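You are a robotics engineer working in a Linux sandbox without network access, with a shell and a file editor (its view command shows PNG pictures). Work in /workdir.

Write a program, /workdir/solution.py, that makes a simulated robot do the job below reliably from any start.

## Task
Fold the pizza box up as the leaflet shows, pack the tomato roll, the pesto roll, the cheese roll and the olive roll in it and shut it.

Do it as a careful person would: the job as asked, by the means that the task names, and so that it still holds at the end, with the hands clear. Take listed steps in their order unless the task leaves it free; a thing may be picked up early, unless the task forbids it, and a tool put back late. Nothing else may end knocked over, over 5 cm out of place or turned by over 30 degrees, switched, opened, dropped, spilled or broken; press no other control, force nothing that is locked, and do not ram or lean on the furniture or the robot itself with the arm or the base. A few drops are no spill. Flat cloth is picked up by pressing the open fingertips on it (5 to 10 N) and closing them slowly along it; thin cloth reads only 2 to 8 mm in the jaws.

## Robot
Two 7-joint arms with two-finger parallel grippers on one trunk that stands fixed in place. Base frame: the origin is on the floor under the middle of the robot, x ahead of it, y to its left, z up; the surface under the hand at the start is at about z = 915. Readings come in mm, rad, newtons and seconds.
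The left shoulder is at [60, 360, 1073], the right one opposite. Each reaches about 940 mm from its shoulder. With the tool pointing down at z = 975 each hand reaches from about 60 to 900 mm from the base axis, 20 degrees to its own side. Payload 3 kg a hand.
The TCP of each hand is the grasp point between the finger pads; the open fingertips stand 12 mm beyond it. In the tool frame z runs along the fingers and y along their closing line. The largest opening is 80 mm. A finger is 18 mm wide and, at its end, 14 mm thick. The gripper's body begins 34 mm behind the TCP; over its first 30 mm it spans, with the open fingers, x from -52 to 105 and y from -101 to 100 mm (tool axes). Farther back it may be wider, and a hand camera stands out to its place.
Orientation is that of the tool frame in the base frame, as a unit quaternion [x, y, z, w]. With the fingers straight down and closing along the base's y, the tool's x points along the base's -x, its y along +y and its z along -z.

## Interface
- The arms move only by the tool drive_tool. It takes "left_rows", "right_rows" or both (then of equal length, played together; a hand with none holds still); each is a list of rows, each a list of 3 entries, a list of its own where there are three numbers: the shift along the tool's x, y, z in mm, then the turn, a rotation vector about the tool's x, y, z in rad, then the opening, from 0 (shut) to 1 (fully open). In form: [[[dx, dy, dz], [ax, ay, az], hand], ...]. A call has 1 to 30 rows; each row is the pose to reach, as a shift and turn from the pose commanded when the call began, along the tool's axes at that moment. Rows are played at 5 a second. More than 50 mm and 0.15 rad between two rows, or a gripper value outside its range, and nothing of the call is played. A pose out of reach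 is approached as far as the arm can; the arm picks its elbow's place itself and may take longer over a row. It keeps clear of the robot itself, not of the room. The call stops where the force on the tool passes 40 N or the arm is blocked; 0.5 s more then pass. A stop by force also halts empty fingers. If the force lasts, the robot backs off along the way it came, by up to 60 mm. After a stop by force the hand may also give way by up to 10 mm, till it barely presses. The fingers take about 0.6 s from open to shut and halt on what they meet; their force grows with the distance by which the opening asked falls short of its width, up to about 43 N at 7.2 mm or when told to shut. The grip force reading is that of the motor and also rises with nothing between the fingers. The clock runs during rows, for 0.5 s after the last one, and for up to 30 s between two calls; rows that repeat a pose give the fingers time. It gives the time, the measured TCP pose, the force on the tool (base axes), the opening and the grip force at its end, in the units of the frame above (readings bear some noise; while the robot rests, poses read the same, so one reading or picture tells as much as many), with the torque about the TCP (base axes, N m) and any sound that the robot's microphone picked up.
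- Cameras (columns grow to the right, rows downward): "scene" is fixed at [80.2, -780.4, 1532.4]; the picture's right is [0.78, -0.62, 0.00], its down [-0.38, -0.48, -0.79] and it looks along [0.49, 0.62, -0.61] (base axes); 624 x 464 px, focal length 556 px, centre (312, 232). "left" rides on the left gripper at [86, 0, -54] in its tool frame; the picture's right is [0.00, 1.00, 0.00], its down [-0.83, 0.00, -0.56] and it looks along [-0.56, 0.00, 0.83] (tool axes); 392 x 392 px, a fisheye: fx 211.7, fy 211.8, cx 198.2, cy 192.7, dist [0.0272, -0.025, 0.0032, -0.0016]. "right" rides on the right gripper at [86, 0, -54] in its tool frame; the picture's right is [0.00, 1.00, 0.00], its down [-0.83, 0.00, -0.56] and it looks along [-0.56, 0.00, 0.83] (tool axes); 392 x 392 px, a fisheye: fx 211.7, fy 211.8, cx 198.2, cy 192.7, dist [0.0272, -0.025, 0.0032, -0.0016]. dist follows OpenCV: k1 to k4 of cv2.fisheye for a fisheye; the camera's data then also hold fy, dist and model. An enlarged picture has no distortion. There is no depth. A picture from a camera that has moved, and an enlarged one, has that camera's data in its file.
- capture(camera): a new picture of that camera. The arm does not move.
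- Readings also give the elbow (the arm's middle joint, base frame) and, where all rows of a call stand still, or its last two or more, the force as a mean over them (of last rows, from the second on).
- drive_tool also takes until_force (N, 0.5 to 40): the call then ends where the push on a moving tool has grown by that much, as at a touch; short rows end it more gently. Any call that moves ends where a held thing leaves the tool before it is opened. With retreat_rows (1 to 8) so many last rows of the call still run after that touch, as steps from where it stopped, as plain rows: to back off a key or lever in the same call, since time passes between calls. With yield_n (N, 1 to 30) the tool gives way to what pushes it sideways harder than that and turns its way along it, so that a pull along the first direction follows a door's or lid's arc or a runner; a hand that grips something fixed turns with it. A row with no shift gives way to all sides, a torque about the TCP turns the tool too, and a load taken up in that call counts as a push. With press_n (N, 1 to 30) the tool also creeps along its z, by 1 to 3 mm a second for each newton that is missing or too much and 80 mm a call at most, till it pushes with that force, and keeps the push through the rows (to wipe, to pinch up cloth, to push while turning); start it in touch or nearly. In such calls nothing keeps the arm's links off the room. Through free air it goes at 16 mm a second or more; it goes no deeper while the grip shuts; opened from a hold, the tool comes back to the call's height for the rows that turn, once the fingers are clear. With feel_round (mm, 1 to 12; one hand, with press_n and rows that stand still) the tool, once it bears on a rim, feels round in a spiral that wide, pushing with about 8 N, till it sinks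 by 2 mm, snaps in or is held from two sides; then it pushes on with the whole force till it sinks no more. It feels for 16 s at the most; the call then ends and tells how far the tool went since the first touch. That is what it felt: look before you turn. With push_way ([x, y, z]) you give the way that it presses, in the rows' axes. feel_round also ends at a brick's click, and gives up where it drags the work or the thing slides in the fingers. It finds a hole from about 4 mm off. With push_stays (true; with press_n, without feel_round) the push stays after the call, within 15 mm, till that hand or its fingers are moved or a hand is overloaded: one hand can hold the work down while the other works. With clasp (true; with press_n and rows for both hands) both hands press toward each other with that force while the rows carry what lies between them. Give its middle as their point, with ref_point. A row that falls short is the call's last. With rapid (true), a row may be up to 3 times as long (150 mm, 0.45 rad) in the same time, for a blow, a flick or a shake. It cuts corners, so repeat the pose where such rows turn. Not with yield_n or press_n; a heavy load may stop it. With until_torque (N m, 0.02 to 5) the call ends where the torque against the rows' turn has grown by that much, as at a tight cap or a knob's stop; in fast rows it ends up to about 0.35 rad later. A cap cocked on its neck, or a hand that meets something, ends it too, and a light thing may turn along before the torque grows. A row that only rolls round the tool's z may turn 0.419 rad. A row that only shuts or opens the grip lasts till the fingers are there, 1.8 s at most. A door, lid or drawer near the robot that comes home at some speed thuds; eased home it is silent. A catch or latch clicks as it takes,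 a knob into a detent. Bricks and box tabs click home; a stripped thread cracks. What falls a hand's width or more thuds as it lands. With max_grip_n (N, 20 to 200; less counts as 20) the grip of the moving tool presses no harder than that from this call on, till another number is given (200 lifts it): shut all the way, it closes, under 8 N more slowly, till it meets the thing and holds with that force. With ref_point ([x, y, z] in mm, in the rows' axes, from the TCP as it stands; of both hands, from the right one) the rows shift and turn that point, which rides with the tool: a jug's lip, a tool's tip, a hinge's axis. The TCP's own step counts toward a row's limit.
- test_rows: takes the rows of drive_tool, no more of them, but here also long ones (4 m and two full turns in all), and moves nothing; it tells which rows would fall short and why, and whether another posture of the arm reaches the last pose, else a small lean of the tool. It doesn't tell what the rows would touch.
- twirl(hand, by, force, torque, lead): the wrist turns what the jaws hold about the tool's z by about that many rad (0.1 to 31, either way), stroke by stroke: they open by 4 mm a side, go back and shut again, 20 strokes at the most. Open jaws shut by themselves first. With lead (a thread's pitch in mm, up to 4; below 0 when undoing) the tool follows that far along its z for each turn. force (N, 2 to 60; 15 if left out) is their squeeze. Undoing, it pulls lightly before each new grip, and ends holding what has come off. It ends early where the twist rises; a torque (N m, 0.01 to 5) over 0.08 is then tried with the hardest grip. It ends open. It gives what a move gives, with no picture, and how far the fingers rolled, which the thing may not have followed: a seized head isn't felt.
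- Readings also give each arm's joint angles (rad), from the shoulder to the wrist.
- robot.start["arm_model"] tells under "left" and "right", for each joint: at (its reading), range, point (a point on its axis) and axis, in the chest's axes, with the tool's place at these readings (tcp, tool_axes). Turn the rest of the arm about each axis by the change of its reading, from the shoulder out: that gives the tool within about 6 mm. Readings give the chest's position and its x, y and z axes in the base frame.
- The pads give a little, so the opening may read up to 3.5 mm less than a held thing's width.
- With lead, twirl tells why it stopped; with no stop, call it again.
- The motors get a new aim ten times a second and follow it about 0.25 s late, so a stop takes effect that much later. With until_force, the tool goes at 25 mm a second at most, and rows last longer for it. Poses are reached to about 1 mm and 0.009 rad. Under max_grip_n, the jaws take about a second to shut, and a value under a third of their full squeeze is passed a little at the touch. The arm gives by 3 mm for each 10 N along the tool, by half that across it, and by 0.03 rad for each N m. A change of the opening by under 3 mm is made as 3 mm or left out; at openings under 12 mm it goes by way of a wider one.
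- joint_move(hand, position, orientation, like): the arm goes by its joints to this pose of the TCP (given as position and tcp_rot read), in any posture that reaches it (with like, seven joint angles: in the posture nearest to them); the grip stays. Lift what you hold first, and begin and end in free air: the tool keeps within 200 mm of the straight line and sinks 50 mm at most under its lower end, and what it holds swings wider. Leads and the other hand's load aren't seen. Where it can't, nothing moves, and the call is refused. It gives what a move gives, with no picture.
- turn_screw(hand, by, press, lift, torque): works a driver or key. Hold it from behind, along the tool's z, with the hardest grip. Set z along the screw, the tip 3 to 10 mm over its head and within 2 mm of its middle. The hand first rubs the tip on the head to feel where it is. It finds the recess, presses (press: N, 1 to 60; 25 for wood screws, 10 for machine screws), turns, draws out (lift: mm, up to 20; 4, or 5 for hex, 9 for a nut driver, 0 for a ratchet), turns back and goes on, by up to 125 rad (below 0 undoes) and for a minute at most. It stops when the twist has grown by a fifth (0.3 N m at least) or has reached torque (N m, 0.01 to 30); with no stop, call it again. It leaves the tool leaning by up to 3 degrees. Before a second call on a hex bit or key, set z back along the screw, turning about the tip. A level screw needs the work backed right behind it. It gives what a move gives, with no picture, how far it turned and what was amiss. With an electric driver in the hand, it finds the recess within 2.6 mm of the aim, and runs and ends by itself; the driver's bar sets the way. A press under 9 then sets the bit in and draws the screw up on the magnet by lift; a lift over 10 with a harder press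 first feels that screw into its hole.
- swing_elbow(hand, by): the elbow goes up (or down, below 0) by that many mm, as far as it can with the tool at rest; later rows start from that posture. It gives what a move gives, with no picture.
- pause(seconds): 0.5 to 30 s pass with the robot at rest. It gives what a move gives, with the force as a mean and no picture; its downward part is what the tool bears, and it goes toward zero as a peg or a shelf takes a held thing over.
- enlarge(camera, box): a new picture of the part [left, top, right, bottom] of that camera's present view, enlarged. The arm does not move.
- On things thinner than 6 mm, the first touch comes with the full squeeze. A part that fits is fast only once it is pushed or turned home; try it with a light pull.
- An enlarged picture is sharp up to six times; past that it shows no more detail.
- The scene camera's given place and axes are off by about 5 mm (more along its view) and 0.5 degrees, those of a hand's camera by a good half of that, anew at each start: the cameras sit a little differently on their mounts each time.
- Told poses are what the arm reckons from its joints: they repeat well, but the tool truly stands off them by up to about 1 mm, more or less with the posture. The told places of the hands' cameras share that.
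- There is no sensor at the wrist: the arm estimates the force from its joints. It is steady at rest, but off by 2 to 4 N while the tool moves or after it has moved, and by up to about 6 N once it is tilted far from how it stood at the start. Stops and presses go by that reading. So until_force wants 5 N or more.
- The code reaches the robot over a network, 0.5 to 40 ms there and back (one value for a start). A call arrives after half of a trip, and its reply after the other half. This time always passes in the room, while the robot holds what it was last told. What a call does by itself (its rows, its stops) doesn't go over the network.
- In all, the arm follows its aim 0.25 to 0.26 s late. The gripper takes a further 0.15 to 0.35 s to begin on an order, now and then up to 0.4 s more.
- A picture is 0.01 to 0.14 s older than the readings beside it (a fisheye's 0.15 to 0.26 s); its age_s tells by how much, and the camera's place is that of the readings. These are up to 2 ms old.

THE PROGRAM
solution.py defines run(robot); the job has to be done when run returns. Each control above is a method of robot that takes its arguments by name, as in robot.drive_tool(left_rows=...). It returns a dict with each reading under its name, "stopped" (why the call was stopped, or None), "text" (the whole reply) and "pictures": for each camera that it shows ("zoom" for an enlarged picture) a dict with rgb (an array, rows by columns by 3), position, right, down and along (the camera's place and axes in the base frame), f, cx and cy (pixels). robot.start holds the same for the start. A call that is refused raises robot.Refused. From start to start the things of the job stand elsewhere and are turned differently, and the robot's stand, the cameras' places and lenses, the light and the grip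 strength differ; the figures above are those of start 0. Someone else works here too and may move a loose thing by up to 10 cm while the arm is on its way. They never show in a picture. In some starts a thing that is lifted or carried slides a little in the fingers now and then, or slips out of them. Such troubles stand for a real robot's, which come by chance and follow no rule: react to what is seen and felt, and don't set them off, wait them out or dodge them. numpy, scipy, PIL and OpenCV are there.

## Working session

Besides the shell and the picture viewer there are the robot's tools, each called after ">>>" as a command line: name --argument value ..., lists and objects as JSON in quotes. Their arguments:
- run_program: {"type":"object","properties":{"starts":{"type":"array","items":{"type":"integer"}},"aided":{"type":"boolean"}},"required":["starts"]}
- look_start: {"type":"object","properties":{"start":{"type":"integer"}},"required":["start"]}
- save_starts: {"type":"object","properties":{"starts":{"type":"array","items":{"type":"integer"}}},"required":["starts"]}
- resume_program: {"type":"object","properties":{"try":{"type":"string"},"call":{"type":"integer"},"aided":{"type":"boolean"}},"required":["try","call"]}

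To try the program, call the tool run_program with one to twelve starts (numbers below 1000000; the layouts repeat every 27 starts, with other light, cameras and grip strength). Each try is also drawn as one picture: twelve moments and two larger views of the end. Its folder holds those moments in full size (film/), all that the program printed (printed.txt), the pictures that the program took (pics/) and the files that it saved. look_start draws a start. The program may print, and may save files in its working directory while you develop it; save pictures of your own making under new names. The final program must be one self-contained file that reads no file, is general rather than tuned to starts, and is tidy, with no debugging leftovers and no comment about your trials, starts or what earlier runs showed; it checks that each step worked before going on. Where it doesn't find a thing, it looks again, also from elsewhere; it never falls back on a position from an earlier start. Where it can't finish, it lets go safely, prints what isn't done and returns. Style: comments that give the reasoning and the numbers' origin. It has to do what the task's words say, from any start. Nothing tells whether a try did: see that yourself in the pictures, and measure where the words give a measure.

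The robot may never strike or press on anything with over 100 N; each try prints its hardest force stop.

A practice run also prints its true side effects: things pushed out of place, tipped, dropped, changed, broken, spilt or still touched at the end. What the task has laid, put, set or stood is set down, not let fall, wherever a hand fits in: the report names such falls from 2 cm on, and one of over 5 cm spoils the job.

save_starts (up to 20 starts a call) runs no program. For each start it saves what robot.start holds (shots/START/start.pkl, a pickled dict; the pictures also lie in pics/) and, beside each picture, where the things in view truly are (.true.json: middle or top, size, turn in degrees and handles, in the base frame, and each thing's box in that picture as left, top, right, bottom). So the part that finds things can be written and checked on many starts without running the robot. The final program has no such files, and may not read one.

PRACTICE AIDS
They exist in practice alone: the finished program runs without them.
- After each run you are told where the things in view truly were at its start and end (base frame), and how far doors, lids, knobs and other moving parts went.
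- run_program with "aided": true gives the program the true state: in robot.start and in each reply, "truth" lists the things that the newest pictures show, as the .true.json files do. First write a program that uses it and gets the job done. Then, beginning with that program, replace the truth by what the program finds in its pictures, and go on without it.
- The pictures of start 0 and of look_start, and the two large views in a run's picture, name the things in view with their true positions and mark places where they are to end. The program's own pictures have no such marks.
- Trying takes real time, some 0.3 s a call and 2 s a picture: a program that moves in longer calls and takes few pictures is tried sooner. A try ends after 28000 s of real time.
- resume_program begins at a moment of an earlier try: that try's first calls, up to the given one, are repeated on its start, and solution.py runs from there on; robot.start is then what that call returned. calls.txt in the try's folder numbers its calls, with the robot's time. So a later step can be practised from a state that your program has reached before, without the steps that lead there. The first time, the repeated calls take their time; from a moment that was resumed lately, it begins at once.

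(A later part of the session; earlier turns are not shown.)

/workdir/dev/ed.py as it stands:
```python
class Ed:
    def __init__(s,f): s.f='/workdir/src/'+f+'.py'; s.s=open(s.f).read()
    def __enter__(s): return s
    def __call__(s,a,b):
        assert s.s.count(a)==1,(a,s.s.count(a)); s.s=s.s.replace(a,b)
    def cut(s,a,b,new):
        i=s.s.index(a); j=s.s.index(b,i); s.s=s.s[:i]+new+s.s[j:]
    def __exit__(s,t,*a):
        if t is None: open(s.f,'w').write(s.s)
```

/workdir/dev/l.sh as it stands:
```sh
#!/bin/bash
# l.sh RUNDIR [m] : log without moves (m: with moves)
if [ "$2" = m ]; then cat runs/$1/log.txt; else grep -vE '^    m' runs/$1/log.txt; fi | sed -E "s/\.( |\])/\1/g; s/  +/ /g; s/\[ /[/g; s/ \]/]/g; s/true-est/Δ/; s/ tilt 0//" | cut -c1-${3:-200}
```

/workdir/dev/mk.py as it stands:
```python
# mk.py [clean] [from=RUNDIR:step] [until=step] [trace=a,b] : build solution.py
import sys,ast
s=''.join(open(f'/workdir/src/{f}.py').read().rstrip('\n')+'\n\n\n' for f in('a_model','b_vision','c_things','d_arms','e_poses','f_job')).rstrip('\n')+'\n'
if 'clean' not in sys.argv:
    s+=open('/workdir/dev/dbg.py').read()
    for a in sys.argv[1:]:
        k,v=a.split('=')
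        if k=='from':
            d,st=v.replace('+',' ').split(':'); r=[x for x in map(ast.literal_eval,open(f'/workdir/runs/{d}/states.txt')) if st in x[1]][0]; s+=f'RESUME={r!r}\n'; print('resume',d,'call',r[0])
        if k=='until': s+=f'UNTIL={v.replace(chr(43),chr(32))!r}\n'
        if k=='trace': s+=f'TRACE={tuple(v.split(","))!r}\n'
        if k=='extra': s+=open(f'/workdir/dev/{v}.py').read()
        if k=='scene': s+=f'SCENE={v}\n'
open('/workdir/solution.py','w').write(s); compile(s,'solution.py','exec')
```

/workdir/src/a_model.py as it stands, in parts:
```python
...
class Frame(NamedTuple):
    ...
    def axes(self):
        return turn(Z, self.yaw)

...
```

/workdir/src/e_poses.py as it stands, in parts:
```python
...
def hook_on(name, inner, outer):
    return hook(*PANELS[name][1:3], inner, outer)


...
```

```bash
cd /workdir && bash dev/l.sh 059_start7 m 170 | awk '/== fold in the near wing/,/== raise the lid/' | cut -c1-170
```

```text
== fold in the near wing call 206 t 412
 m207 slide:1102 t415 L [30.6 -87.2 19.8] e [-1.4 0.1 -0.2] F [1.7 -1.7 0.4] w 9.2 g 36.7 
 m208 look:863 t417 R [33.8 180.4 274.2] e [-0.2 0.4 0.2] F [3 1.1 -2.1] w 79.9 g 0.1 
 #209 fit ok [621.8 -69.4 180.8] share 0.71 doubt 0.5 Δ u -2.2 v -2.4 yaw -0.8 | back=1 front=90 inner=93 Fbe=88 Ffe=90 Fside=89 Nbe=88 Nfe=90 Nside=89 top=88
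 at [621.8 -69.4 180.8] depth 87.0
 m210 fold_on_lid:1289 t421 L [26.3 -93.9 20] e [-1.1 -0.1 -0.2] F [0.8 -0.8 -0.2] w 9.3 g 37.1 R [86.2 216.7 82.9] e [-0.4 -0.4 -0.1] F [0.7 1.9 0] w 79.9 g 0.0 
 m211 fold_on_lid:1290 t422 R [86.4 240.9 21.3] e [-0.2 0.9 0.2] F [1.4 0.9 -1.4] w 79.9 g 0.0 
 m212 fold_on_lid:1291 t423 R [68.4 240.4 21.5] e [-0.2 0.4 0.4] F [1.7 1.4 -1.6] w 79.9 g 0.2 
 m213 fold_on_lid:1292 t424 L [26.2 -90.6 20.3] e [-1.2 -0.3 0.3] F [0.6 -2.7 0.7] w 9.2 g 37.5 
 m214 fold_on_lid:1294 t426 R [67.5 241.1 4.9] e [-0.2 1.1 0.9] F [2 3.6 0.7] w 79.9 g 0.2 
 m215 fold_on_lid:1297 t428 R [66.6 240.7 0.5] e [-1.2 0.7 -3.5] F [7.8 4 18.7] w 80.0 g 0.2 
 m216 fold_on_lid:1298 t434 R [40.3 240.5 8.1] e [-1.9 0.5 -3.9] F [9.5 2.6 22] w 28.9 g 0.0 
 m217 fold_on_lid:1299 t438 R [40.1 240.4 7.8] e [-2.1 0.4 -4.3] F [7.6 3.6 22.7] w 28.9 g 0.1 
 m218 fold_on_lid:1300 t441 R [46.9 240.5 10.9] e [-3.2 0.5 -5] F [4.1 1.7 21.9] w 45.2 g 0.1 
 m219 fold_on_lid:1303 t442 R [50 239.9 15.9] e [-0.1 -0.1 -16] F [2.7 0.9 -3.5] w 46.0 g 0.7 
 m220 fold_on_lid:1305 t443 R [53.5 219.8 68.8] e [-0.7 0.5 -15.9] F [1.3 0.8 -2.5] w 70.0 g 0.1 
 m221 look:863 t447 R [-11.4 210.4 177.9] e [-0.6 -0.2 -16.1] F [0.5 -0.9 -1.8] w 80.0 g 0.0 
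 #222 fit ok [625.3 -66.6 180.3] share 0.66 doubt 0.6 back:0/ wing+:94/ Δ u 1.4 v 0.3 yaw 0.7 | front=90 inner=93 Ffe=90 Fwing=91 Fside=89 lid=-1 Nbe=88 Nfe=90 Nside=89 t
== fold in the flap call 222 t 447
 at [625.3 -66.6 180.3] depth 90.0
 m223 fold_on_lid:1289 t451 L [30.4 -91.2 20.7] e [-1.2 -0.3 -0] F [0.3 -1.8 0.8] w 9.2 g 36.8 R [0.4 282 125.7] e [0.4 0.2 0.6] F [1.3 0.9 -0.5] w 80.0 g 0.0 
 m224 fold_on_lid:1290 t453 R [0.5 317.9 21.5] e [0.5 0.3 0.5] F [2.1 1.8 0.1] w 80.0 g 0.0 
 m225 fold_on_lid:1291 t454 R [0 300.5 21.2] e [0 0.9 0.2] F [1.2 3 -2.4] w 80.0 g 0.0 
 m226 fold_on_lid:1292 t455 L [30.1 -87.3 20.4] e [-1.5 -0 0.4] F [-0.2 -1.7 0.7] w 9.2 g 37.2 
 m227 fold_on_lid:1294 t456 R [-0.8 299.7 6.6] e [-0.8 1 2.6] F [0.6 5.2 1.9] w 79.8 g 0.0 
 m228 fold_on_lid:1297 t458 R [-0.9 300 1.2] e [-0.9 1.2 -2.8] F [6.8 5.2 19.9] w 80.0 g 0.0 
 m229 fold_on_lid:1298 t462 R [-1.7 286.3 8.8] e [-1.7 1 -5.5] F [8.1 6.8 26] w 53.0 g 0.1 
 m230 fold_on_lid:1299 t465 R [-1.8 286.1 9.1] e [-1.8 0.8 -5.2] F [4 6.7 22.7] w 53.0 g 0.1 
 m231 fold_on_lid:1300 t468 R [-2.4 296.2 2.3] e [-2.4 -0.9 -3.1] F [1.5 0.7 19.6] w 74.2 g 0.2 
 m232 fold_on_lid:1303 t469 R [-0.1 296.8 7.1] e [-0.1 -0.3 -14.3] F [0.4 1 -0.7] w 74.2 g 0.0 
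 m233 fold_on_lid:1305 t471 R [0.4 280.6 81] e [0.4 0.4 -14.6] F [0 0.3 -2.5] w 80.0 g 0.1 
 m234 look:863 t472 R [-11.3 210.7 179.8] e [-0.5 0.1 -14.2] F [0.2 1 -2.3] w 80.0 g 0.0 
 #235 fit ok [624.4 -66.6 180.5] share 0.71 doubt 0.7 back:0/ flap:-12/ Δ u 0.4 v 0.4 yaw 0.5 | front=90 inner=93 Ffe=90 Fwing=91 Fside=89 lid=-1 Nbe=88 Nfe=90 Nside=89 t
!! fold in the flap: the look shows it undone
 at [624.4 -66.6 180.5] depth 89.0
 m236 fold_on_lid:1289 t476 L [29.8 -91.2 20.7] e [-0.6 -0.3 -0] F [-0.2 -1.2 0.3] w 9.2 g 36.5 R [1.1 281.3 125.6] e [1.1 -0.5 0.5] F [0.4 0.9 -2.1] w 80.0 g 0.1 
 m237 fold_on_lid:1290 t478 R [0.2 317.6 20.9] e [0.2 -0 -0.2] F [1.1 0.8 0.6] w 80.0 g 0.0 
 m238 fold_on_lid:1291 t479 R [0.3 299.5 21.3] e [0.3 -0.1 0.2] F [0.4 3.1 -1.2] w 80.0 g 0.2 
 m239 fold_on_lid:1292 t480 L [29 -87.4 19.9] e [-1.4 0 -0.1] F [0.3 -2.1 0.8] w 9.2 g 36.9 
 m240 fold_on_lid:1294 t482 R [-0 298.3 3.7] e [-0 -0.5 -0.3] F [0 1 -1.1] w 80.0 g 0.1 
 m241 fold_on_lid:1297 t484 R [-0.5 298.1 1.2] e [-0.5 -0.6 -2.8] F [3.7 1.8 19.3] w 79.8 g 0.1 
 m242 fold_on_lid:1298 t487 R [-1.1 285.4 8.7] e [-1.1 0.1 -5.6] F [9.7 6.3 25.7] w 53.5 g 0.7 
 m243 fold_on_lid:1299 t491 R [-1.2 285.3 9] e [-1.2 -0 -5.3] F [7.7 6.4 22.4] w 53.4 g 0.0 
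 m244 fold_on_lid:1300 t494 R [-2 295 2.1] e [-2 -2 -3.3] F [3.1 0.6 17.8] w 74.5 g 0.5 
 m245 fold_on_lid:1303 t495 R [0.4 296.6 7.9] e [0.4 -0.5 -13.5] F [0.6 0.1 -1.9] w 74.4 g 0.0 
 m246 fold_on_lid:1305 t496 R [0.2 280.4 81.9] e [0.2 0.2 -13.7] F [1.2 0.5 -1.9] w 80.0 g 0.1 
 m247 look:863 t498 R [-10.5 209.6 180.8] e [0.3 -1 -13.2] F [1 1.2 -1.8] w 80.0 g 0.0 
 #248 fit ok [625 -66.3 180.4] share 0.72 doubt 0.6 back:-0/ flap:64/ Δ u 1.0 v 0.7 yaw 0.6 | front=90 inner=93 Ffe=90 Fwing=91 Fside=89 lid=-1 Nbe=88 Nfe=90 Nside=89 top
== raise the lid call 248 t 498
```

```bash
cd /workdir && cat > /tmp/e1.py <<'EOF'
exec(open('/workdir/dev/ed.py').read())
with Ed('f_job') as e:
    e('''        """Press on the base and draw it along by (u, v) in the counter's axes.  The fingers
        creep by a third, which is allowed for up to 25 mm."""
        way = self.box.axes.T @ self.counter.axes @ [u, v, 0]
''','''        """Press on the base and draw it along by (u, v) in the counter's axes.  The fingers
        creep by a third, so a stroke is 100 mm at most, and up to 25 mm are added to it."""
        way = self.box.axes.T @ self.counter.axes @ [u, v, 0] * min(1, 100 / np.hypot(u, v))
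''')
    e('hook_on(name, (-65, 39), (25, 8))','hook_on(name, (-65, 42), (25, 8))')
with Ed('e_poses') as e:
    e('hook_on(name, (-47, 39), (43, 8))','hook_on(name, (-47, 42), (43, 8))')
EOF
python3 /tmp/e1.py && python3 dev/mk.py && python3 dev/dry2.py 1 6 2>&1 | tail -8
```

```text
   square the far back ea pinch_back_ear gap 15 L6R5 r: lim 1.05 j4 low 56  
   square the far back ea pinch_back_ear gap 17 L6R5 r: lim 1.07 j4 low 56  
   t 559 farside:76,-213 nearside:90,-213 backwall:60,-98 nearwing:90,-98 boxdown:60,-83
start 6 (534.0, -223.0, 176.0) 285
   square the far back ea pinch_back_ear gap 16 L6R5 r: lim 0.60 j4 low 56  
   square the far back ea pinch_back_ear gap 14 L6R5 r: lim 0.62 j4 low 56  
   square the far back ea pinch_back_ear gap 16 L6R5 r: lim 0.61 j4 low 56  
   t 570 farside:76,-205 nearside:240,-205 wallover:210,-205 backear:170,-205 backwall:110,-90 nearwing:250,-90 theflap:90,-90
```

>>> run_program --starts '[1,8,3,4]' --aided true

```text
start 1: the program ran to its end; ended at 840 s after 445 calls; force stops 3, the hardest at 40 N; side effects: none; picture: runs/064_start1/film.png
truly, at the start (base frame, mm): pizza box middle [725.0, -241.0, 916.0], turned -167.0 degrees; tomato roll middle [766.0, 122.0, 929.0], turned -95.0 degrees; pizza box inside top [725.0, -242.0, 918.0], turned -167.0 degrees; pesto roll middle [774.0, 206.0, 929.0], turned -25.0 degrees; cheese roll middle [682.0, 130.0, 929.0], turned 45.0 degrees; olive roll middle [690.0, 213.0, 929.0], turned 115.0 degrees; pizza box right front ear middle [591.0, -152.0, 916.0], turned to -0.0 degrees (shut 90.0, open 0.0); pizza box right side middle [617.0, -266.0, 916.0], turned to 0.0 degrees (shut 90.0, open 0.0); small baking tin middle [728.0,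 168.0, 920.0], turned -95.0 degrees; pizza box front wall middle [699.0, -128.0, 916.0], turned to -0.0 degrees (shut 90.0, open 0.0); pizza box wall top middle [692.0, -101.0, 916.0], turned to -0.0 degrees (shut 90.0, open 0.0); pizza box inner wall middle [686.0, -75.0, 916.0], turned to 0.0 degrees (shut 90.0, open 0.0); pizza box right back ear middle [644.0, -378.0, 916.0], turned to 0.0 degrees (shut 90.0, open 0.0); toaster browning dial middle [877.0, 110.0, 953.0], turned to 100.0 degrees (shut 0.0, open 250.0); pizza box left front ear middle [806.0, -101.0, 916.0], turned to -0.0 degrees (shut 90.0, open 0.0); pizza box back wall middle [751.0, -353.0, 916.0], turned to -0.0 degrees (shut 90.0, open 0.0)
truly, at the end (base frame, mm): pizza box middle [648.0, -80.0, 916.0], turned 178.0 degrees; tomato roll middle [615.0, -118.0, 928.0], turned -143.0 degrees; pizza box inside top [648.0, -82.0, 918.0], turned 178.0 degrees; pesto roll middle [684.0, -51.0, 928.0], turned -73.0 degrees; cheese roll middle [617.0, -50.0, 928.0], turned 89.0 degrees; olive roll middle [681.0, -121.0, 928.0], turned 159.0 degrees; cracker box flap middle [758.0, -662.0, 1125.0], turned to -0.0 degrees (shut 0.0, open 190.0); pizza box lid flap middle [644.0, -224.0, 1132.0], turned to 54.0 degrees (shut 90.0, open 0.0); pizza box lid middle [644.0, -223.0, 1033.0], turned to 40.0 degrees (shut 90.0, open 0.0); cracker box middle [758.0, -666.0, 1020.0], turned -179.0 degrees; pizza box right lid wing middle [563.0, -203.0, 1039.0], turned to 90.8 degrees (shut 90.0, open 0.0); pizza box left lid wing middle [727.0, -207.0, 1039.0], turned to 88.6 degrees (shut 90.0, open 0.0); small baking tin middle [728.0, 168.0, 920.0], turned -95.0 degrees; pizza box back wall middle [645.0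, -190.0, 932.0], turned to 40.1 degrees (shut 90.0, open 0.0); pizza box right back ear middle [586.0, -168.0, 941.0], turned to 87.5 degrees (shut 90.0, open 0.0); kitchen scale tare button middle [876.0, 277.0, 934.0], slid to -0.0 (shut 0.0, open 2.0)
truly, parts that move: pizza box right front ear turns from 90 (shut) to 0 (open) degrees: -0 at the start, -0 to 124.8 on the way, 89.6 at the end; pizza box right side turns from 90 (shut) to 0 (open) degrees: 0 at the start, -0.2 to 98.2 on the way, 89.1 at the end; pizza box front wall turns from 90 (shut) to 0 (open) degrees: -0 at the start, -0 to 90.6 on the way, 89.4 at the end; pizza box wall top turns from 90 (shut) to 0 (open) degrees: -0 at the start, -0 to 97.6 on the way, 89.3 at the end; pizza box inner wall turns from 90 (shut) to 0 (open) degrees: 0 at the start, 0 to 109.2 on the way, 89.9 at the end; pizza box right back ear turns from 90 (shut) to 0 (open) degrees: 0 at the start, 0 to 151 on the way, 87.5 at the end; toaster browning dial turns from 0 (shut) to 250 (open) degrees: 100 at the start, 100 to 100 on the way, 100 at the end; pizza box left front ear turns from 90 (shut) to 0 (open) degrees: -0 at the start, -1.8 to 129.2 on the way, 89.6 at the end
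fold up the far side: the look shows it undone
shut the lid: the look shows it undone
shut the lid: stopped in row 8 (right hand): the force on the tool passed its limit at 40 N (the readings are from after the stop); the commanded pose is now the measured
shut the lid: stopped in row 8 (right hand): the force on the tool passed its limit at 40 N (the readings are from after the stop); the commanded pose is now the measured
shut the lid: stopped in row 8 (right hand): the force on the tool passed its limit at 40 N (the readings are from after the stop); the commanded pose is now the measured
Gave up, as it has failed 4 times.  Not done: shut the lid

start 8: the program ran to its end; ended at 732 s after 394 calls; force stops 0; side effects: none; picture: runs/064_start8/film.png
truly, at the start (base frame, mm): pizza box middle [728.0, -338.0, 916.0], turned -165.0 degrees; tomato roll middle [745.0, -30.0, 929.0], turned -95.0 degrees; pizza box inside top [729.0, -340.0, 918.0], turned -165.0 degrees; pesto roll middle [752.0, 54.0, 929.0], turned -25.0 degrees; cheese roll middle [661.0, -23.0, 929.0], turned 45.0 degrees; olive roll middle [668.0, 61.0, 929.0], turned 115.0 degrees; pizza box right side middle [621.0, -367.0, 916.0], turned to 0.0 degrees (shut 90.0, open 0.0); pizza box right front ear middle [591.0, -253.0, 916.0], turned to -0.0 degrees (shut 90.0, open 0.0); small baking tin middle [706.0, 16.0, 920.0], turned -95.0 degrees; pizza box right back ear middle [652.0, -478.0, 916.0], turned to 0.0 degrees (shut 90.0, open 0.0); pizza box front wall middle [698.0, -226.0, 916.0], turned to -0.0 degrees (shut 90.0, open 0.0); pizza box wall top middle [691.0, -200.0, 916.0], turned to -0.0 degrees (shut 90.0, open 0.0); pizza box inner wall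 middle [684.0, -174.0, 916.0], turned to 0.0 degrees (shut 90.0, open 0.0); pizza box back wall middle [758.0, -450.0, 916.0], turned to -0.0 degrees (shut 90.0, open 0.0); toaster browning dial middle [877.0, 10.0, 953.0], turned to 100.0 degrees (shut 0.0, open 250.0); pizza box right lid wing middle [691.0, -586.0, 916.0], turned to 0.0 degrees (shut 90.0, open 0.0)
truly, at the end (base frame, mm): pizza box middle [647.0, -222.0, 916.0], turned 179.0 degrees; tomato roll middle [682.0, -257.0, 928.0], turned -53.0 degrees; pizza box inside top [647.0, -223.0, 918.0], turned 179.0 degrees; pesto roll middle [616.0, -189.0, 928.0], turned 19.0 degrees; cheese roll middle [615.0, -256.0, 928.0], turned -1.0 degrees; olive roll middle [683.0, -191.0, 928.0], turned 70.0 degrees; pizza box wall top middle [648.0, -133.0, 965.0], turned to 86.5 degrees (shut 90.0, open 0.0); pizza box lid middle [647.0, -229.0, 964.0], turned to 93.0 degrees (shut 90.0, open 0.0); pizza box right lid wing middle [565.0, -225.0, 945.0], turned to 90.8 degrees (shut 90.0, open 0.0); pizza box right back ear middle [586.0, -309.0, 941.0], turned to 89.6 degrees (shut 90.0, open 0.0); pizza box front wall middle [648.0, -130.0, 941.0], turned to 89.4 degrees (shut 90.0, open 0.0); pizza box inner wall middle [648.0, -137.0, 941.0], turned to 92.6 degrees (shut 90.0, open 0.0); pizza box right side middle [560.0, -221.0, 941.0], turned to 89.3 degrees (shut 90.0, open 0.0); pizza box back wall middle [646.0, -314.0, 941.0], turned to 87.4 degrees (shut 90.0, open 0.0); pizza box left back ear middle [706.0, -311.0, 941.0], turned to 89.5 degrees (shut 90.0, open 0.0); small baking tin middle [706.0, 16.0, 920.0], turned -95.0 degrees
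truly, parts that move: pizza box right side turns from 90 (shut) to 0 (open) degrees: 0 at the start, -0.7 to 97 on the way, 89.3 at the end; pizza box right front ear turns from 90 (shut) to 0 (open) degrees: -0 at the start, -0 to 121.9 on the way, 89.6 at the end; pizza box right back ear turns from 90 (shut) to 0 (open) degrees: 0 at the start, 0 to 151.3 on the way, 89.6 at the end; pizza box front wall turns from 90 (shut) to 0 (open) degrees: -0 at the start, -0.3 to 90.7 on the way, 89.4 at the end; pizza box wall top turns from 90 (shut) to 0 (open) degrees: -0 at the start, -0 to 97.8 on the way, 86.5 at the end; pizza box inner wall turns from 90 (shut) to 0 (open) degrees: 0 at the start, 0 to 108.1 on the way, 92.6 at the end; pizza box back wall turns from 90 (shut) to 0 (open) degrees: -0 at the start, -2.6 to 90.5 on the way, 87.4 at the end; toaster browning dial turns from 0 (shut) to 250 (open) degrees: 100 at the start, 100 to 100 on the way, 100 at the end
The box is folded, packed and shut.

start 3: the program ran to its end; ended at 284 s after 171 calls; force stops 2, the hardest at 40 N; side effects: none; picture: runs/064_start3/film.png
truly, at the start (base frame, mm): pizza box middle [621.0, -218.0, 916.0], turned -170.0 degrees; tomato roll middle [484.0, 189.0, 929.0], turned 70.0 degrees; pizza box inside top [621.0, -220.0, 918.0], turned -170.0 degrees; pesto roll middle [455.0, 110.0, 929.0], turned 140.0 degrees; cheese roll middle [563.0, 160.0, 929.0], turned -150.0 degrees; olive roll middle [534.0, 81.0, 929.0], turned -80.0 degrees; small baking tin middle [509.0, 135.0, 920.0], turned 70.0 degrees; pizza box right side middle [512.0, -238.0, 916.0], turned to 0.0 degrees (shut 90.0, open 0.0); pizza box right front ear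 middle [491.0, -122.0, 916.0], turned to -0.0 degrees (shut 90.0, open 0.0); kitchen scale tare button middle [676.0, 227.0, 934.0], slid to -0.0 (shut 0.0, open 2.0); pizza box right back ear middle [533.0, -351.0, 916.0], turned to 0.0 degrees (shut 90.0, open 0.0); toaster browning dial middle [677.0, 60.0, 953.0], turned to 100.0 degrees (shut 0.0, open 250.0); pizza box front wall middle [600.0, -104.0, 916.0], turned to -0.0 degrees (shut 90.0, open 0.0); pizza box back wall middle [641.0, -332.0, 916.0], turned to -0.0 degrees (shut 90.0, open 0.0); pizza box wall top middle [596.0, -78.0, 916.0], turned to -0.0 degrees (shut 90.0, open 0.0); toaster lever middle [786.0, 90.0, 1041.0], slid to -0.0 (shut 0.0, open 76.0)
truly, at the end (base frame, mm): pizza box middle [465.0, -235.0, 916.0], turned -180.0 degrees; tomato roll middle [484.0, 189.0, 929.0], turned 70.0 degrees; pizza box inside top [465.0, -237.0, 918.0], turned -180.0 degrees; pesto roll middle [455.0, 110.0, 929.0], turned 140.0 degrees; cheese roll middle [563.0, 160.0, 929.0], turned -150.0 degrees; olive roll middle [534.0, 81.0, 929.0], turned -80.0 degrees; cracker box flap middle [558.0, -710.0, 1125.0], turned to -0.0 degrees (shut 0.0, open 190.0); cracker box middle [558.0, -715.0, 1020.0], turned 180.0 degrees; pizza box lid flap middle [468.0, -567.0, 916.0], turned to 0.0 degrees (shut 90.0, open 0.0); sugar box flap middle [523.0, -885.0, 1085.0], turned to -0.0 degrees (shut 0.0, open 190.0); pizza box right lid wing middle [366.0, -465.0, 917.0], turned to 0.1 degrees (shut 90.0, open 0.0); small baking tin middle [509.0, 135.0, 920.0], turned 70.0 degrees; pizza box lid middle [467.0, -461.0, 916.0], turned to -0.0 degrees (shut 90.0, open 0.0); sugar box middle [522.0, -889.0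, 1000.0], turned 172.0 degrees; pizza box left lid wing middle [568.0, -464.0, 917.0], turned to 0.1 degrees (shut 90.0, open 0.0); kitchen scale tare button middle [676.0, 227.0, 934.0], slid to -0.0 (shut 0.0, open 2.0)
truly, parts that move: pizza box right side turns from 90 (shut) to 0 (open) degrees: 0 at the start, -0.6 to 0.3 on the way, 0.2 at the end; pizza box right front ear turns from 90 (shut) to 0 (open) degrees: -0 at the start, -0 to 0.2 on the way, 0.2 at the end; kitchen scale tare button slides from 0 (shut) to 2 (open) mm: -0 at the start, -0 to -0 on the way, -0 at the end; pizza box right back ear turns from 90 (shut) to 0 (open) degrees: 0 at the start, 0 to 0.3 on the way, 0.2 at the end; toaster browning dial turns from 0 (shut) to 250 (open) degrees: 100 at the start, 100 to 100 on the way, 100 at the end; pizza box front wall turns from 90 (shut) to 0 (open) degrees: -0 at the start, -0 to 0.2 on the way, 0 at the end; pizza box back wall turns from 90 (shut) to 0 (open) degrees: -0 at the start, -0 to 0.1 on the way, 0 at the end; pizza box wall top turns from 90 (shut) to 0 (open) degrees: -0 at the start, -0 to -0 on the way, -0 at the end
start the far side: the left hand can't reach its pose
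start the far side: the left hand can't reach its pose
start the far side: the left hand can't reach its pose
start the far side: the left hand can't reach its pose
Gave up, as it has failed 4 times.  Not done: start the far side; fold up the far side; fold in the far front ear; fold in the far back ear; fold up the near side; fold i

start 4: the program ran to its end; ended at 228 s after 130 calls; force stops 1, the hardest at 40 N; side effects: none; picture: runs/064_start4/film.png
truly, at the start (base frame, mm): pizza box middle [625.0, -111.0, 916.0], turned -178.0 degrees; tomato roll middle [627.0, 179.0, 929.0], turned -91.0 degrees; pizza box inside top [625.0, -113.0, 918.0], turned -178.0 degrees; pesto roll middle [628.0, 263.0, 929.0], turned -21.0 degrees; cheese roll middle [543.0, 180.0, 929.0], turned 49.0 degrees; olive roll middle [544.0, 264.0, 929.0], turned 119.0 degrees; toaster lever middle [836.0, 190.0, 1041.0], slid to -0.0 (shut 0.0, open 76.0); kitchen scale tare button middle [726.0, 327.0, 934.0], slid to -0.0 (shut 0.0, open 2.0); pizza box right side middle [514.0, -114.0, 916.0], turned to 0.0 degrees (shut 90.0, open 0.0); small baking tin middle [585.0, 222.0, 920.0], turned -91.0 degrees; toaster browning dial middle [727.0, 160.0, 953.0], turned to 100.0 degrees (shut 0.0, open 250.0); pizza box right front ear middle [510.0, 3.0, 916.0], turned to -0.0 degrees (shut 90.0, open 0.0); pizza box right back ear middle [518.0, -230.0, 916.0], turned to 0.0 degrees (shut 90.0, open 0.0); toaster middle [867.0, 190.0, 1010.0], turned -90.0 degrees; pizza box front wall middle [621.0, 5.0, 916.0], turned to -0.0 degrees (shut 90.0, open 0.0); kitchen scale middle [810.0, 385.0, 924.0], turned -88.0 degrees
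truly, at the end (base frame, mm): pizza box middle [516.0, -128.0, 916.0], turned 179.0 degrees; tomato roll middle [627.0, 179.0, 929.0], turned -91.0 degrees; pizza box inside top [516.0, -129.0, 918.0], turned 179.0 degrees; pesto roll middle [628.0, 263.0, 929.0], turned -21.0 degrees; cheese roll middle [543.0, 180.0, 929.0], turned 49.0 degrees; olive roll middle [544.0, 264.0, 929.0], turned 119.0 degrees; cracker box flap middle [608.0, -610.0, 1125.0], turned to -0.0 degrees (shut 0.0, open 190.0); cracker box middle [608.0, -614.0, 1020.0], turned -180.0 degrees; pizza box lid flap middle [508.0, -460.0, 917.0], turned to 0.0 degrees (shut 90.0, open 0.0); sugar box flap middle [573.0, -785.0, 1085.0], turned to -0.0 degrees (shut 0.0, open 190.0); pizza box right lid wing middle [409.0, -355.0, 917.0], turned to 0.0 degrees (shut 90.0, open 0.0); pizza box lid middle [510.0, -354.0, 917.0], turned to -0.0 degrees (shut 90.0, open 0.0); small baking tin middle [585.0, 222.0, 920.0], turned -91.0 degrees; sugar box middle [573.0, -789.0, 1000.0], turned 172.0 degrees; pizza box left lid wing middle [611.0, -360.0, 917.0], turned to 0.0 degrees (shut 90.0, open 0.0); toaster cancel button middle [730.0, 220.0, 953.0], slid to -0.0 (shut 0.0, open 2.0)
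truly, parts that move: toaster lever slides from 0 (shut) to 76 (open) mm: -0 at the start, -0 to -0 on the way, -0 at the end; kitchen scale tare button slides from 0 (shut) to 2 (open) mm: -0 at the start, -0 to -0 on the way, -0 at the end; pizza box right side turns from 90 (shut) to 0 (open) degrees: 0 at the start, 0 to 0.3 on the way, 0.3 at the end; toaster browning dial turns from 0 (shut) to 250 (open) degrees: 100 at the start, 100 to 100 on the way, 100 at the end; pizza box right front ear turns from 90 (shut) to 0 (open) degrees: -0 at the start, -0 to -0 on the way, 0 at the end; pizza box right back ear turns from 90 (shut) to 0 (open) degrees: 0 at the start, 0 to 0.2 on the way, 0.2 at the end; pizza box front wall turns from 90 (shut) to 0 (open) degrees: -0 at the start, -0 to 0.2 on the way, 0 at the end; pizza box wall top turns from 90 (shut) to 0 (open) degrees: -0 at the start, -0 to -0 on the way, -0 at the end
start the far side: the left hand can't reach its pose
start the far side: the left hand can't reach its pose
start the far side: the left hand can't reach its pose
start the far side: the left hand can't reach its pose
Gave up, as it has failed 4 times.  Not done: start the far side; fold up the far side; fold in the far front ear; fold in the far back ear; fold up the near side; fold i
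```

```bash
cd /workdir && bash dev/l.sh 064_start4 m 230 | awk '/== start the far side/,0' | head -50; echo; bash dev/l.sh 064_start3 m 230 | awk '/== start the far side/,0' | head -36
```

```text
== start the far side call 37 t 58
 m38 rest:859 t61 L [70.7 -500.3 263.6] e [0.7 -0.3 -0.4] F [-0.6 -1.1 -1.4] w 80.1 g 0.2 
 m39 look:863 t63 R [-16 119.6 203.9] e [-0 -0.4 -0.1] F [-0.5 0.7 -1.2] w 80.1 g 0.0 
 #40 fit ok [513 -110.5 179.9] share 0.95 doubt 0.4 Δ u 2.0 v -1.5 yaw 0.1 | 
 m42 take_overhang:1038 t68 L [166.3 -71.1 1.1] e [0.2 0.3 -0.4] F [4.2 0.3 -4.4] w 27.6 g 0.1 
 m43 look:863 t69 R [-16.3 119.7 203.9] e [-0.3 -0.3 -0.1] F [0.4 -0.4 -0.8] w 80.1 g 0.1 
 #44 fit ok [512.9 -110.8 179.9] share 0.96 doubt 0.4 Δ u 1.9 v -1.8 yaw 0.1 | 
 m45 take_overhang:1042 t76 R [-100 95.2 14.9] e [-0 0.2 -0.1] F [0.7 -0.2 0.2] w 0.0 g 22.4 
 m46 take_overhang:1043 t77 R [-99.9 95 6.8] e [0.1 -0 0.8] F [0.5 -0.1 1.7] w 0.0 g 22.3 
 m47 take_overhang:1044 t78 R [-100.7 94.6 5] e [-0.7 -0.4 -1] F [5.9 4.6 18.5] w 0.0 g 21.9 
 M48 take_overhang:1045 t80 L [122.1 -66.6 1.7] e [11.6 -1.6 0.2] F [2.5 -1.5 -1.7] w 27.6 g 0.1 ["left hand out of reach, approached as far as the arm can: row 5 (row 5: the arm would meet the robot's body; short by 11.0 mm and 0
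!! start the far side: the left hand can't reach its pose
 m49 withdraw:1553 t81 R [-101.4 88.2 7] e [-0.4 -6.1 2] F [1.4 -6 21.9] w 13.8 g 0.0 
 m50 withdraw:1553 t82 R [-100.3 106.4 42.3] e [0.5 -3.1 -10.3] F [-0.1 -0.6 -0.9] w 15.9 g 0.0 
 m51 withdraw:1553 t84 R [-100.2 108.6 204.8] e [0.5 -0.9 -10.2] F [-1.4 -1.4 -1] w 15.9 g 0.0 
 m52 rest:859 t89 R [70 399.6 253.1] e [-0 -0.4 -10.9] F [-0.3 -0.1 -0.8] w 79.5 g 0.2 
 m53 withdraw:1553 t90 L [121.7 -66.6 1.4] e [-0.4 -0 -0.3] F [2.7 -0.7 -3.5] w 43.8 g 0.0 
 m54 withdraw:1553 t91 L [171.5 -72.1 1.2] e [-0.3 0.2 -0.4] F [3 -1.2 -1.9] w 43.8 g 0.2 
 m55 withdraw:1553 t94 L [171.1 -72.6 215.5] e [-0.7 -0.3 0.5] F [2.9 -1 -2.8] w 43.8 g 0.0 
 m56 rest:859 t97 L [70.8 -500.4 263.7] e [0.8 -0.4 -0.3] F [0.6 0.7 -1.7] w 79.8 g 0.1 
 m57 look:863 t100 R [-74.3 65 150.2] e [0.2 -2 -8.8] F [-1.6 1 -0.2] w 79.5 g 0.1 
 #58 fit ok [514.4 -115.2 179.4] share 0.99 doubt 0.5 Δ u 2.4 v -1.2 yaw 0.6 | 
 m59 rest:859 t101 L [70.9 -499.8 263.6] e [0.9 0.2 -0.4] F [1.7 -0.4 -0.9] w 79.8 g 0.1 
 m60 look:863 t103 R [-16.1 121.4 203.5] e [-0.1 1.4 -0.5] F [-0.5 1.5 -1.6] w 79.5 g 0.1 
 #61 fit ok [513.9 -115.9 179.4] share 0.95 doubt 0.4 Δ u 2.0 v -1.9 yaw 0.6 | 
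 m63 take_overhang:1038 t108 L [165.2 -71.3 1.4] e [-0.9 0.3 -0.1] F [3.8 -2.4 -3.9] w 28.5 g 0.1 
 m64 look:863 t109 R [-15.9 120.9 203.4] e [0.1 0.9 -0.6] F [-0 1 -0.6] w 79.5 g 0.0 
 #65 fit ok [513.8 -116 179.4] share 0.94 doubt 0.4 Δ u 1.9 v -2.0 yaw 0.6 | 
 m66 take_overhang:1042 t115 R [-99.1 94.1 14.4] e [0.9 -0.9 -0.6] F [0.5 -0.4 -0.2] w 0.0 g 22.1 
 m67 take_overhang:1043 t116 R [-99.7 93.9 6.9] e [0.3 -1.1 0.9] F [0.2 -0.7 3.2] w 0.0 g 22.2 
 m68 take_overhang:1044 t118 R [-100.1 93.5 5] e [-0.1 -1.5 -1] F [5.4 5 18.7] w 0.0 g 21.8 
 M69 take_overhang:1045 t119 L [127.3 -67 1.3] e [16.8 -2 -0.2] F [3.4 -1.4 -3.2] w 28.5 g 0.0 ["left hand out of reach, approached as far as the arm can: row 5 (row 5: the arm would meet the robot's body; short by 17.0 mm and 0.0
!! start the far side: the left hand can't reach its pose
 m70 withdraw:1553 t121 R [-100.7 88 7.3] e [-0.6 -5.4 2.3] F [3.6 -4.7 20.7] w 13.8 g 0.1 
 m71 withdraw:1553 t122 R [-99.1 106.6 42.8] e [1 -2.2 -9.7] F [-0.4 -0.8 -1.9] w 15.9 g 0.0 
 m72 withdraw:1553 t124 R [-99.7 108 205.8] e [0.4 -0.8 -9.2] F [0.8 -0.7 -0.3] w 15.9 g 0.1 
 m73 rest:859 t128 R [68.3 401 252.7] e [-1.7 1 -11.3] F [-0.6 -0.1 -1.2] w 79.5 g 0.0 
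 m74 withdraw:1553 t130 L [127 -66.9 1.2] e [-0.3 0.1 -0.1] F [1.5 -0.3 -4.6] w 44.4 g 0.1 
 m75 withdraw:1553 t131 L [176.9 -73.2 1.3] e [-0.1 -0.4 -0.2] F [3 -0.1 -4.3] w 44.4 g 0.1 
 m76 withdraw:1553 t133 L [177.5 -72 214.9] e [0.5 0.8 -0.1] F [2.9 -1.2 -2.8] w 44.4 g 0.0 
 m77 rest:859 t137 L [70 -499.8 265.1] e [0 0.2 1.1] F [-0.3 0.7 -1.3] w 80.1 g 0.2 
 m78 look:863 t140 R [-74 65.9 149.9] e [0.5 -1.1 -9.1] F [0.5 0.9 -1.1] w 79.5 g 0.1 
 #79 fit ok [515.1 -121.5 178.9] share 0.98 doubt 0.5 Δ u 2.1 v -1.4 yaw 0.1 | 
 m80 rest:859 t141 L [70.5 -499.3 265.2] e [0.5 0.7 1.2] F [-1.1 -0.6 -1] w 80.1 g 0.1 
 m81 look:863 t143 R [-16.7 120.9 204.1] e [-0.7 0.9 0.1] F [-0.1 -0.3 -0.4] w 79.5 g 0.1 
 #82 fit ok [515 -121.8 178.8] share 0.95 doubt 0.4 Δ u 2.0 v -1.8 yaw 0.2 | 
 m84 take_overhang:1038 t148 L [165.8 -72.4 1.3] e [-0.3 -0.3 -0.2] F [1 -0.9 -4.3] w 28.2 g 0.0 
 m85 look:863 t149 R [-16.9 120.5 204.1] e [-0.9 0.5 0.1] F [0.4 -0.3 -1.4] w 79.5 g 0.0 
 #86 fit ok [515.1 -121.7 178.8] share 0.97 doubt 0.4 Δ u 2.2 v -1.7 yaw 0.2 | 
 m87 take_overhang:1042 t155 R [-99.6 93.7 15.1] e [0.4 -1.3 0.1] F [-0.4 0.2 0] w 0.0 g 21.7 

== start the far side call 66 t 105
 m67 rest:859 t108 L [70.4 -500.5 264.3] e [0.4 -0.5 0.3] F [0.1 1.1 0.9] w 80.1 g 0.0 
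 m68 look:863 t110 R [-15.9 119.2 204.2] e [0.1 -0.8 0.2] F [-1.2 -0.1 0] w 80.1 g 0.0 
 #69 fit ok [465.4 -217.5 180.8] share 0.97 doubt 0.4 Δ u 0.4 v -0.5 yaw 0.2 | 
 m71 take_overhang:1038 t115 L [164.3 -78.5 1.6] e [-0.5 0.1 0.1] F [-2.2 2.9 -0.2] w 27.9 g 0.0 
 m72 look:863 t116 R [-16 119.4 204.2] e [0 -0.6 0.2] F [-0.5 -1.1 -0.7] w 80.1 g 0.0 
 #73 fit ok [465.4 -217.9 180.8] share 0.99 doubt 0.4 Δ u 0.4 v -0.9 yaw 0.2 | 
 m74 take_overhang:1042 t123 R [-100.6 94.4 15.6] e [-0.6 -0.6 0.6] F [-0.3 0.2 -0.2] w 0.0 g 21.1 
 m75 take_overhang:1043 t124 R [-100.4 94.7 7.3] e [-0.4 -0.3 1.3] F [-2.2 -2.2 2.4] w 0.0 g 21.1 
 m76 take_overhang:1044 t125 R [-100.7 94.6 5.2] e [-0.7 -0.4 -0.8] F [3.6 4.1 18.7] w 0.0 g 21.5 
 M77 take_overhang:1045 t126 L [156.5 -76.8 1.9] e [46 -11.8 0.4] F [-1.4 0.7 0.1] w 27.9 g 0.0 ["left hand out of reach, approached as far as the arm can: row 2 (row 2: the arm would meet the robot's body; short by 5.0 mm and 0.0
!! start the far side: the left hand can't reach its pose
 m78 withdraw:1553 t127 R [-101.8 91.9 9] e [-1 -2.6 3.8] F [-0.8 -2 6.8] w 15.4 g 0.0 STOP stopped in row 1 (right hand): the force on the tool passed its limit at 40 N (the readings are from after the 
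 m79 withdraw:1553 t128 R [-100.2 110.8 50.2] e [0.3 1.1 -2.6] F [-2.8 -1.9 -1] w 15.6 g 0.1 
 m80 withdraw:1553 t130 R [-99.9 110.9 212.6] e [0.6 1.2 -2.4] F [-0.7 -1.5 -0.1] w 15.6 g 0.1 
 m81 rest:859 t135 R [70.6 401.7 259.5] e [0.6 1.7 -4.5] F [-2.7 -1 0.2] w 79.4 g 0.1 
 m82 withdraw:1553 t137 L [156.3 -76.8 1.8] e [-0.1 0.1 -0.1] F [-0.8 4.3 -1.7] w 44.0 g 0.0 
 m83 withdraw:1553 t138 L [205.2 -88.8 1.9] e [0.4 0.3 0.1] F [-0.9 3 -0.1] w 44.0 g 0.2 
 m84 withdraw:1553 t140 L [205.2 -89.2 215.4] e [0.4 -0.1 0.4] F [-0.8 2.8 -2.4] w 44.0 g 0.0 
 m85 rest:859 t144 L [69.6 -500 263.9] e [-0.4 0 -0.1] F [-0.2 1.5 -1.5] w 79.9 g 0.1 
 m86 look:863 t147 R [-74.6 67.7 155.9] e [-0.1 0.7 -3.1] F [-1.8 -1.3 -0.4] w 79.4 g 0.0 
 #87 fit ok [466.9 -220.1 180.9] share 0.98 doubt 0.5 Δ u 0.9 v -0.1 yaw 0.1 | 
 m88 rest:859 t148 L [69.7 -500.1 263.9] e [-0.3 -0.1 -0.1] F [1.1 0.1 -0.4] w 79.9 g 0.1 
 m89 look:863 t149 R [-15.3 120.5 204.6] e [0.7 0.5 0.6] F [-1.6 -2.1 -1.6] w 79.4 g 0.0 
 #90 fit ok [466.7 -220.9 180.8] share 0.98 doubt 0.4 Δ u 0.7 v -0.9 yaw 0.2 | 
 m92 take_overhang:1038 t154 L [164.8 -79.3 1] e [0.1 -0.4 -0.5] F [-0.7 2.9 -0.4] w 28.4 g 0.1 
 m93 look:863 t155 R [-15.3 120.3 204.3] e [0.7 0.3 0.3] F [-1.8 0 -1.5] w 79.4 g 0.2 
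 #94 fit ok [466.7 -220.9 180.8] share 0.97 doubt 0.4 Δ u 0.7 v -1.0 yaw 0.2 | 
 m95 take_overhang:1042 t162 R [-100 94.8 15.7] e [0 -0.2 0.7] F [-1.7 -1.1 1.1] w 0.0 g 20.8 
 m96 take_overhang:1043 t163 R [-100.1 94.9 7.1] e [-0.1 -0.1 1.1] F [-2.5 -0.3 2.9] w 0.0 g 21.1 
 m97 take_overhang:1044 t164 R [-100.2 94.8 5.3] e [-0.2 -0.2 -0.7] F [3.2 4.8 18.9] w 0.0 g 21.0 
 M98 take_overhang:1045 t165 L [164.9 -78.6 1.4] e [54.4 -13.6 -0.1] F [-0.9 3.8 -1.6] w 28.4 g 0.1 ["left hand out of reach, approached as far as the arm can: row 2 (row 2: the arm would meet the robot's body; short by 13.0 mm an
!! start the far side: the left hand can't reach its pose
 m99 withdraw:1553 t167 R [-101.2 89.5 7.4] e [-0.9 -5.3 2.1] F [-0.1 -5.8 21.9] w 13.6 g 0.0 
 m100 withdraw:1553 t168 R [-99.4 107.1 44.5] e [0.8 -2.9 -8.4] F [-0.8 -1.2 -0.3] w 16.1 g 0.0 
 m101 withdraw:1553 t170 R [-99.4 109.5 206.5] e [0.9 -0.5 -8.5] F [-1.3 0.5 -0.5] w 16.1 g 0.0 
```

```bash
cd /workdir && grep -h "M48\|M69" runs/064_start4/log.txt | cut -c1-700; grep -h "M77" runs/064_start3/log.txt | cut -c1-700; ls runs/064_start4 | head; sed -n 40,50p runs/064_start4/calls.txt | cut -c1-300; grep -n "reach no" runs/064_start[34]/log.txt | head; for r in 051 059_start6 059_start7 064_start1 064_start8; do grep -h -A12 "== start the far side" runs/$r*/log.txt | grep take_overhang:.*L | head -2 | cut -c1-150; done
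```

```text
    M48 take_overhang:1045 t80 L [122.1 -66.6   1.7] e [11.6 -1.6  0.2] F [ 2.5 -1.5 -1.7] w 27.6 g 0.1  ["left hand out of reach, approached as far as the arm can: row 5 (row 5: the arm would meet the robot's body; short by 11.0 mm and 0.0 rad)"]
    M69 take_overhang:1045 t119 L [127.3 -67.    1.3] e [16.8 -2.  -0.2] F [ 3.4 -1.4 -3.2] w 28.5 g 0.0  ["left hand out of reach, approached as far as the arm can: row 5 (row 5: the arm would meet the robot's body; short by 17.0 mm and 0.0 rad)"]
    M77 take_overhang:1045 t126 L [156.5 -76.8   1.9] e [ 46.  -11.8   0.4] F [-1.4  0.7  0.1] w 27.9 g 0.0  ["left hand out of reach, approached as far as the arm can: row 2 (row 2: the arm would meet the robot's body; short by 5.0 mm and 0.0 rad)"]
calls.txt
film
film.png
log.txt
pics
printed.txt
solution.py
states.txt
v1.pkl
v100.pkl
40 63.2 s capture
41 64.0 s test_rows
42 68.1 s drive_tool
43 69.2 s drive_tool
44 69.3 s capture
45 75.5 s drive_tool
46 76.6 s drive_tool
47 77.9 s drive_tool
48 79.5 s drive_tool
49 81.2 s drive_tool
50 82.1 s drive_tool
runs/064_start3/log.txt:145:  reach no: left hand would fall short: row 6 (row 6: the arm would meet the other arm; short by 159.0 mm and 0.82 rad; another posture of the arm reaches the last pose) right hand would fall short: row 4, 5, 6 (
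runs/064_start3/log.txt:146:  reach no: left hand would fall short: row 6 (row 6: the arm would meet the other arm; short by 158.0 mm and 0.82 rad; another posture of the arm reaches the last pose) right hand would fall short: row 4, 5, 6 (
runs/064_start3/log.txt:147:  reach no: left hand would fall short: row 6 (row 6: the arm would meet the other arm; short by 169.0 mm and 0.873 rad; another posture of the arm reaches the last pose) right hand would fall short: row 4, 5, 6 
runs/064_start3/log.txt:148:  reach no: left hand would fall short: row 6 (row 6: the arm would meet the other arm; short by 143.0 mm and 0.75 rad; another posture of the arm reaches the last pose) right hand would fall short: row 4, 5, 6 (
runs/064_start3/log.txt:149:  reach no: left hand would fall short: row 6 (row 6: the arm would meet the other arm; short by 168.0 mm and 0.873 rad; another posture of the arm reaches the last pose) right hand would fall short: row 4, 5, 6 
runs/064_start3/log.txt:150:  reach no: left hand would fall short: row 6 (row 6: the arm would meet the other arm; short by 168.0 mm and 0.89 rad; another posture of the arm reaches the last pose) right hand would fall short: row 4, 5, 6 (
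    m54 take_overhang:1038 t85 L [164.7 -78.1   1.5] e [-0.2  0.5 -0. ] F [-1.3  2.  -3.3] w 28.3 g 0.0  
    m60 take_overhang:1045 t96 L [111.1 -65.    1.7] e [0.6 0.  0.2] F [ 1.7  2.4 -2.6] w 28.3 g 0.2  
    m43 take_overhang:1038 t78 L [166.5 -71.9   1.2] e [ 0.3 -1.  -0.3] F [ 2.4 -1.8  0.2] w 28.4 g 0.0  
    m49 take_overhang:1045 t90 L [111.  -65.7   1.4] e [ 0.5 -0.7 -0.1] F [ 1.9 -2.9  0.9] w 28.4 g 0.0  
    m49 take_overhang:1038 t79 L [164.1 -80.4   0.6] e [-0.3 -0.2 -0.9] F [-1.8  2.2  0.7] w 28.3 g 0.0  
    m55 take_overhang:1045 t91 L [110.8 -65.    1.7] e [0.3 0.  0.2] F [-0.1  1.2  0.2] w 28.3 g 0.0  
    m62 take_overhang:1038 t101 L [161.6 -86.9   1.6] e [-0.6 -0.5  0.1] F [ 2.9 -0.8 -0.1] w 28.1 g 0.2  
    m68 take_overhang:1045 t113 L [110.7 -65.1   1.7] e [ 0.2 -0.1  0.2] F [ 2.2 -2.4  0.3] w 28.1 g 0.0  
```

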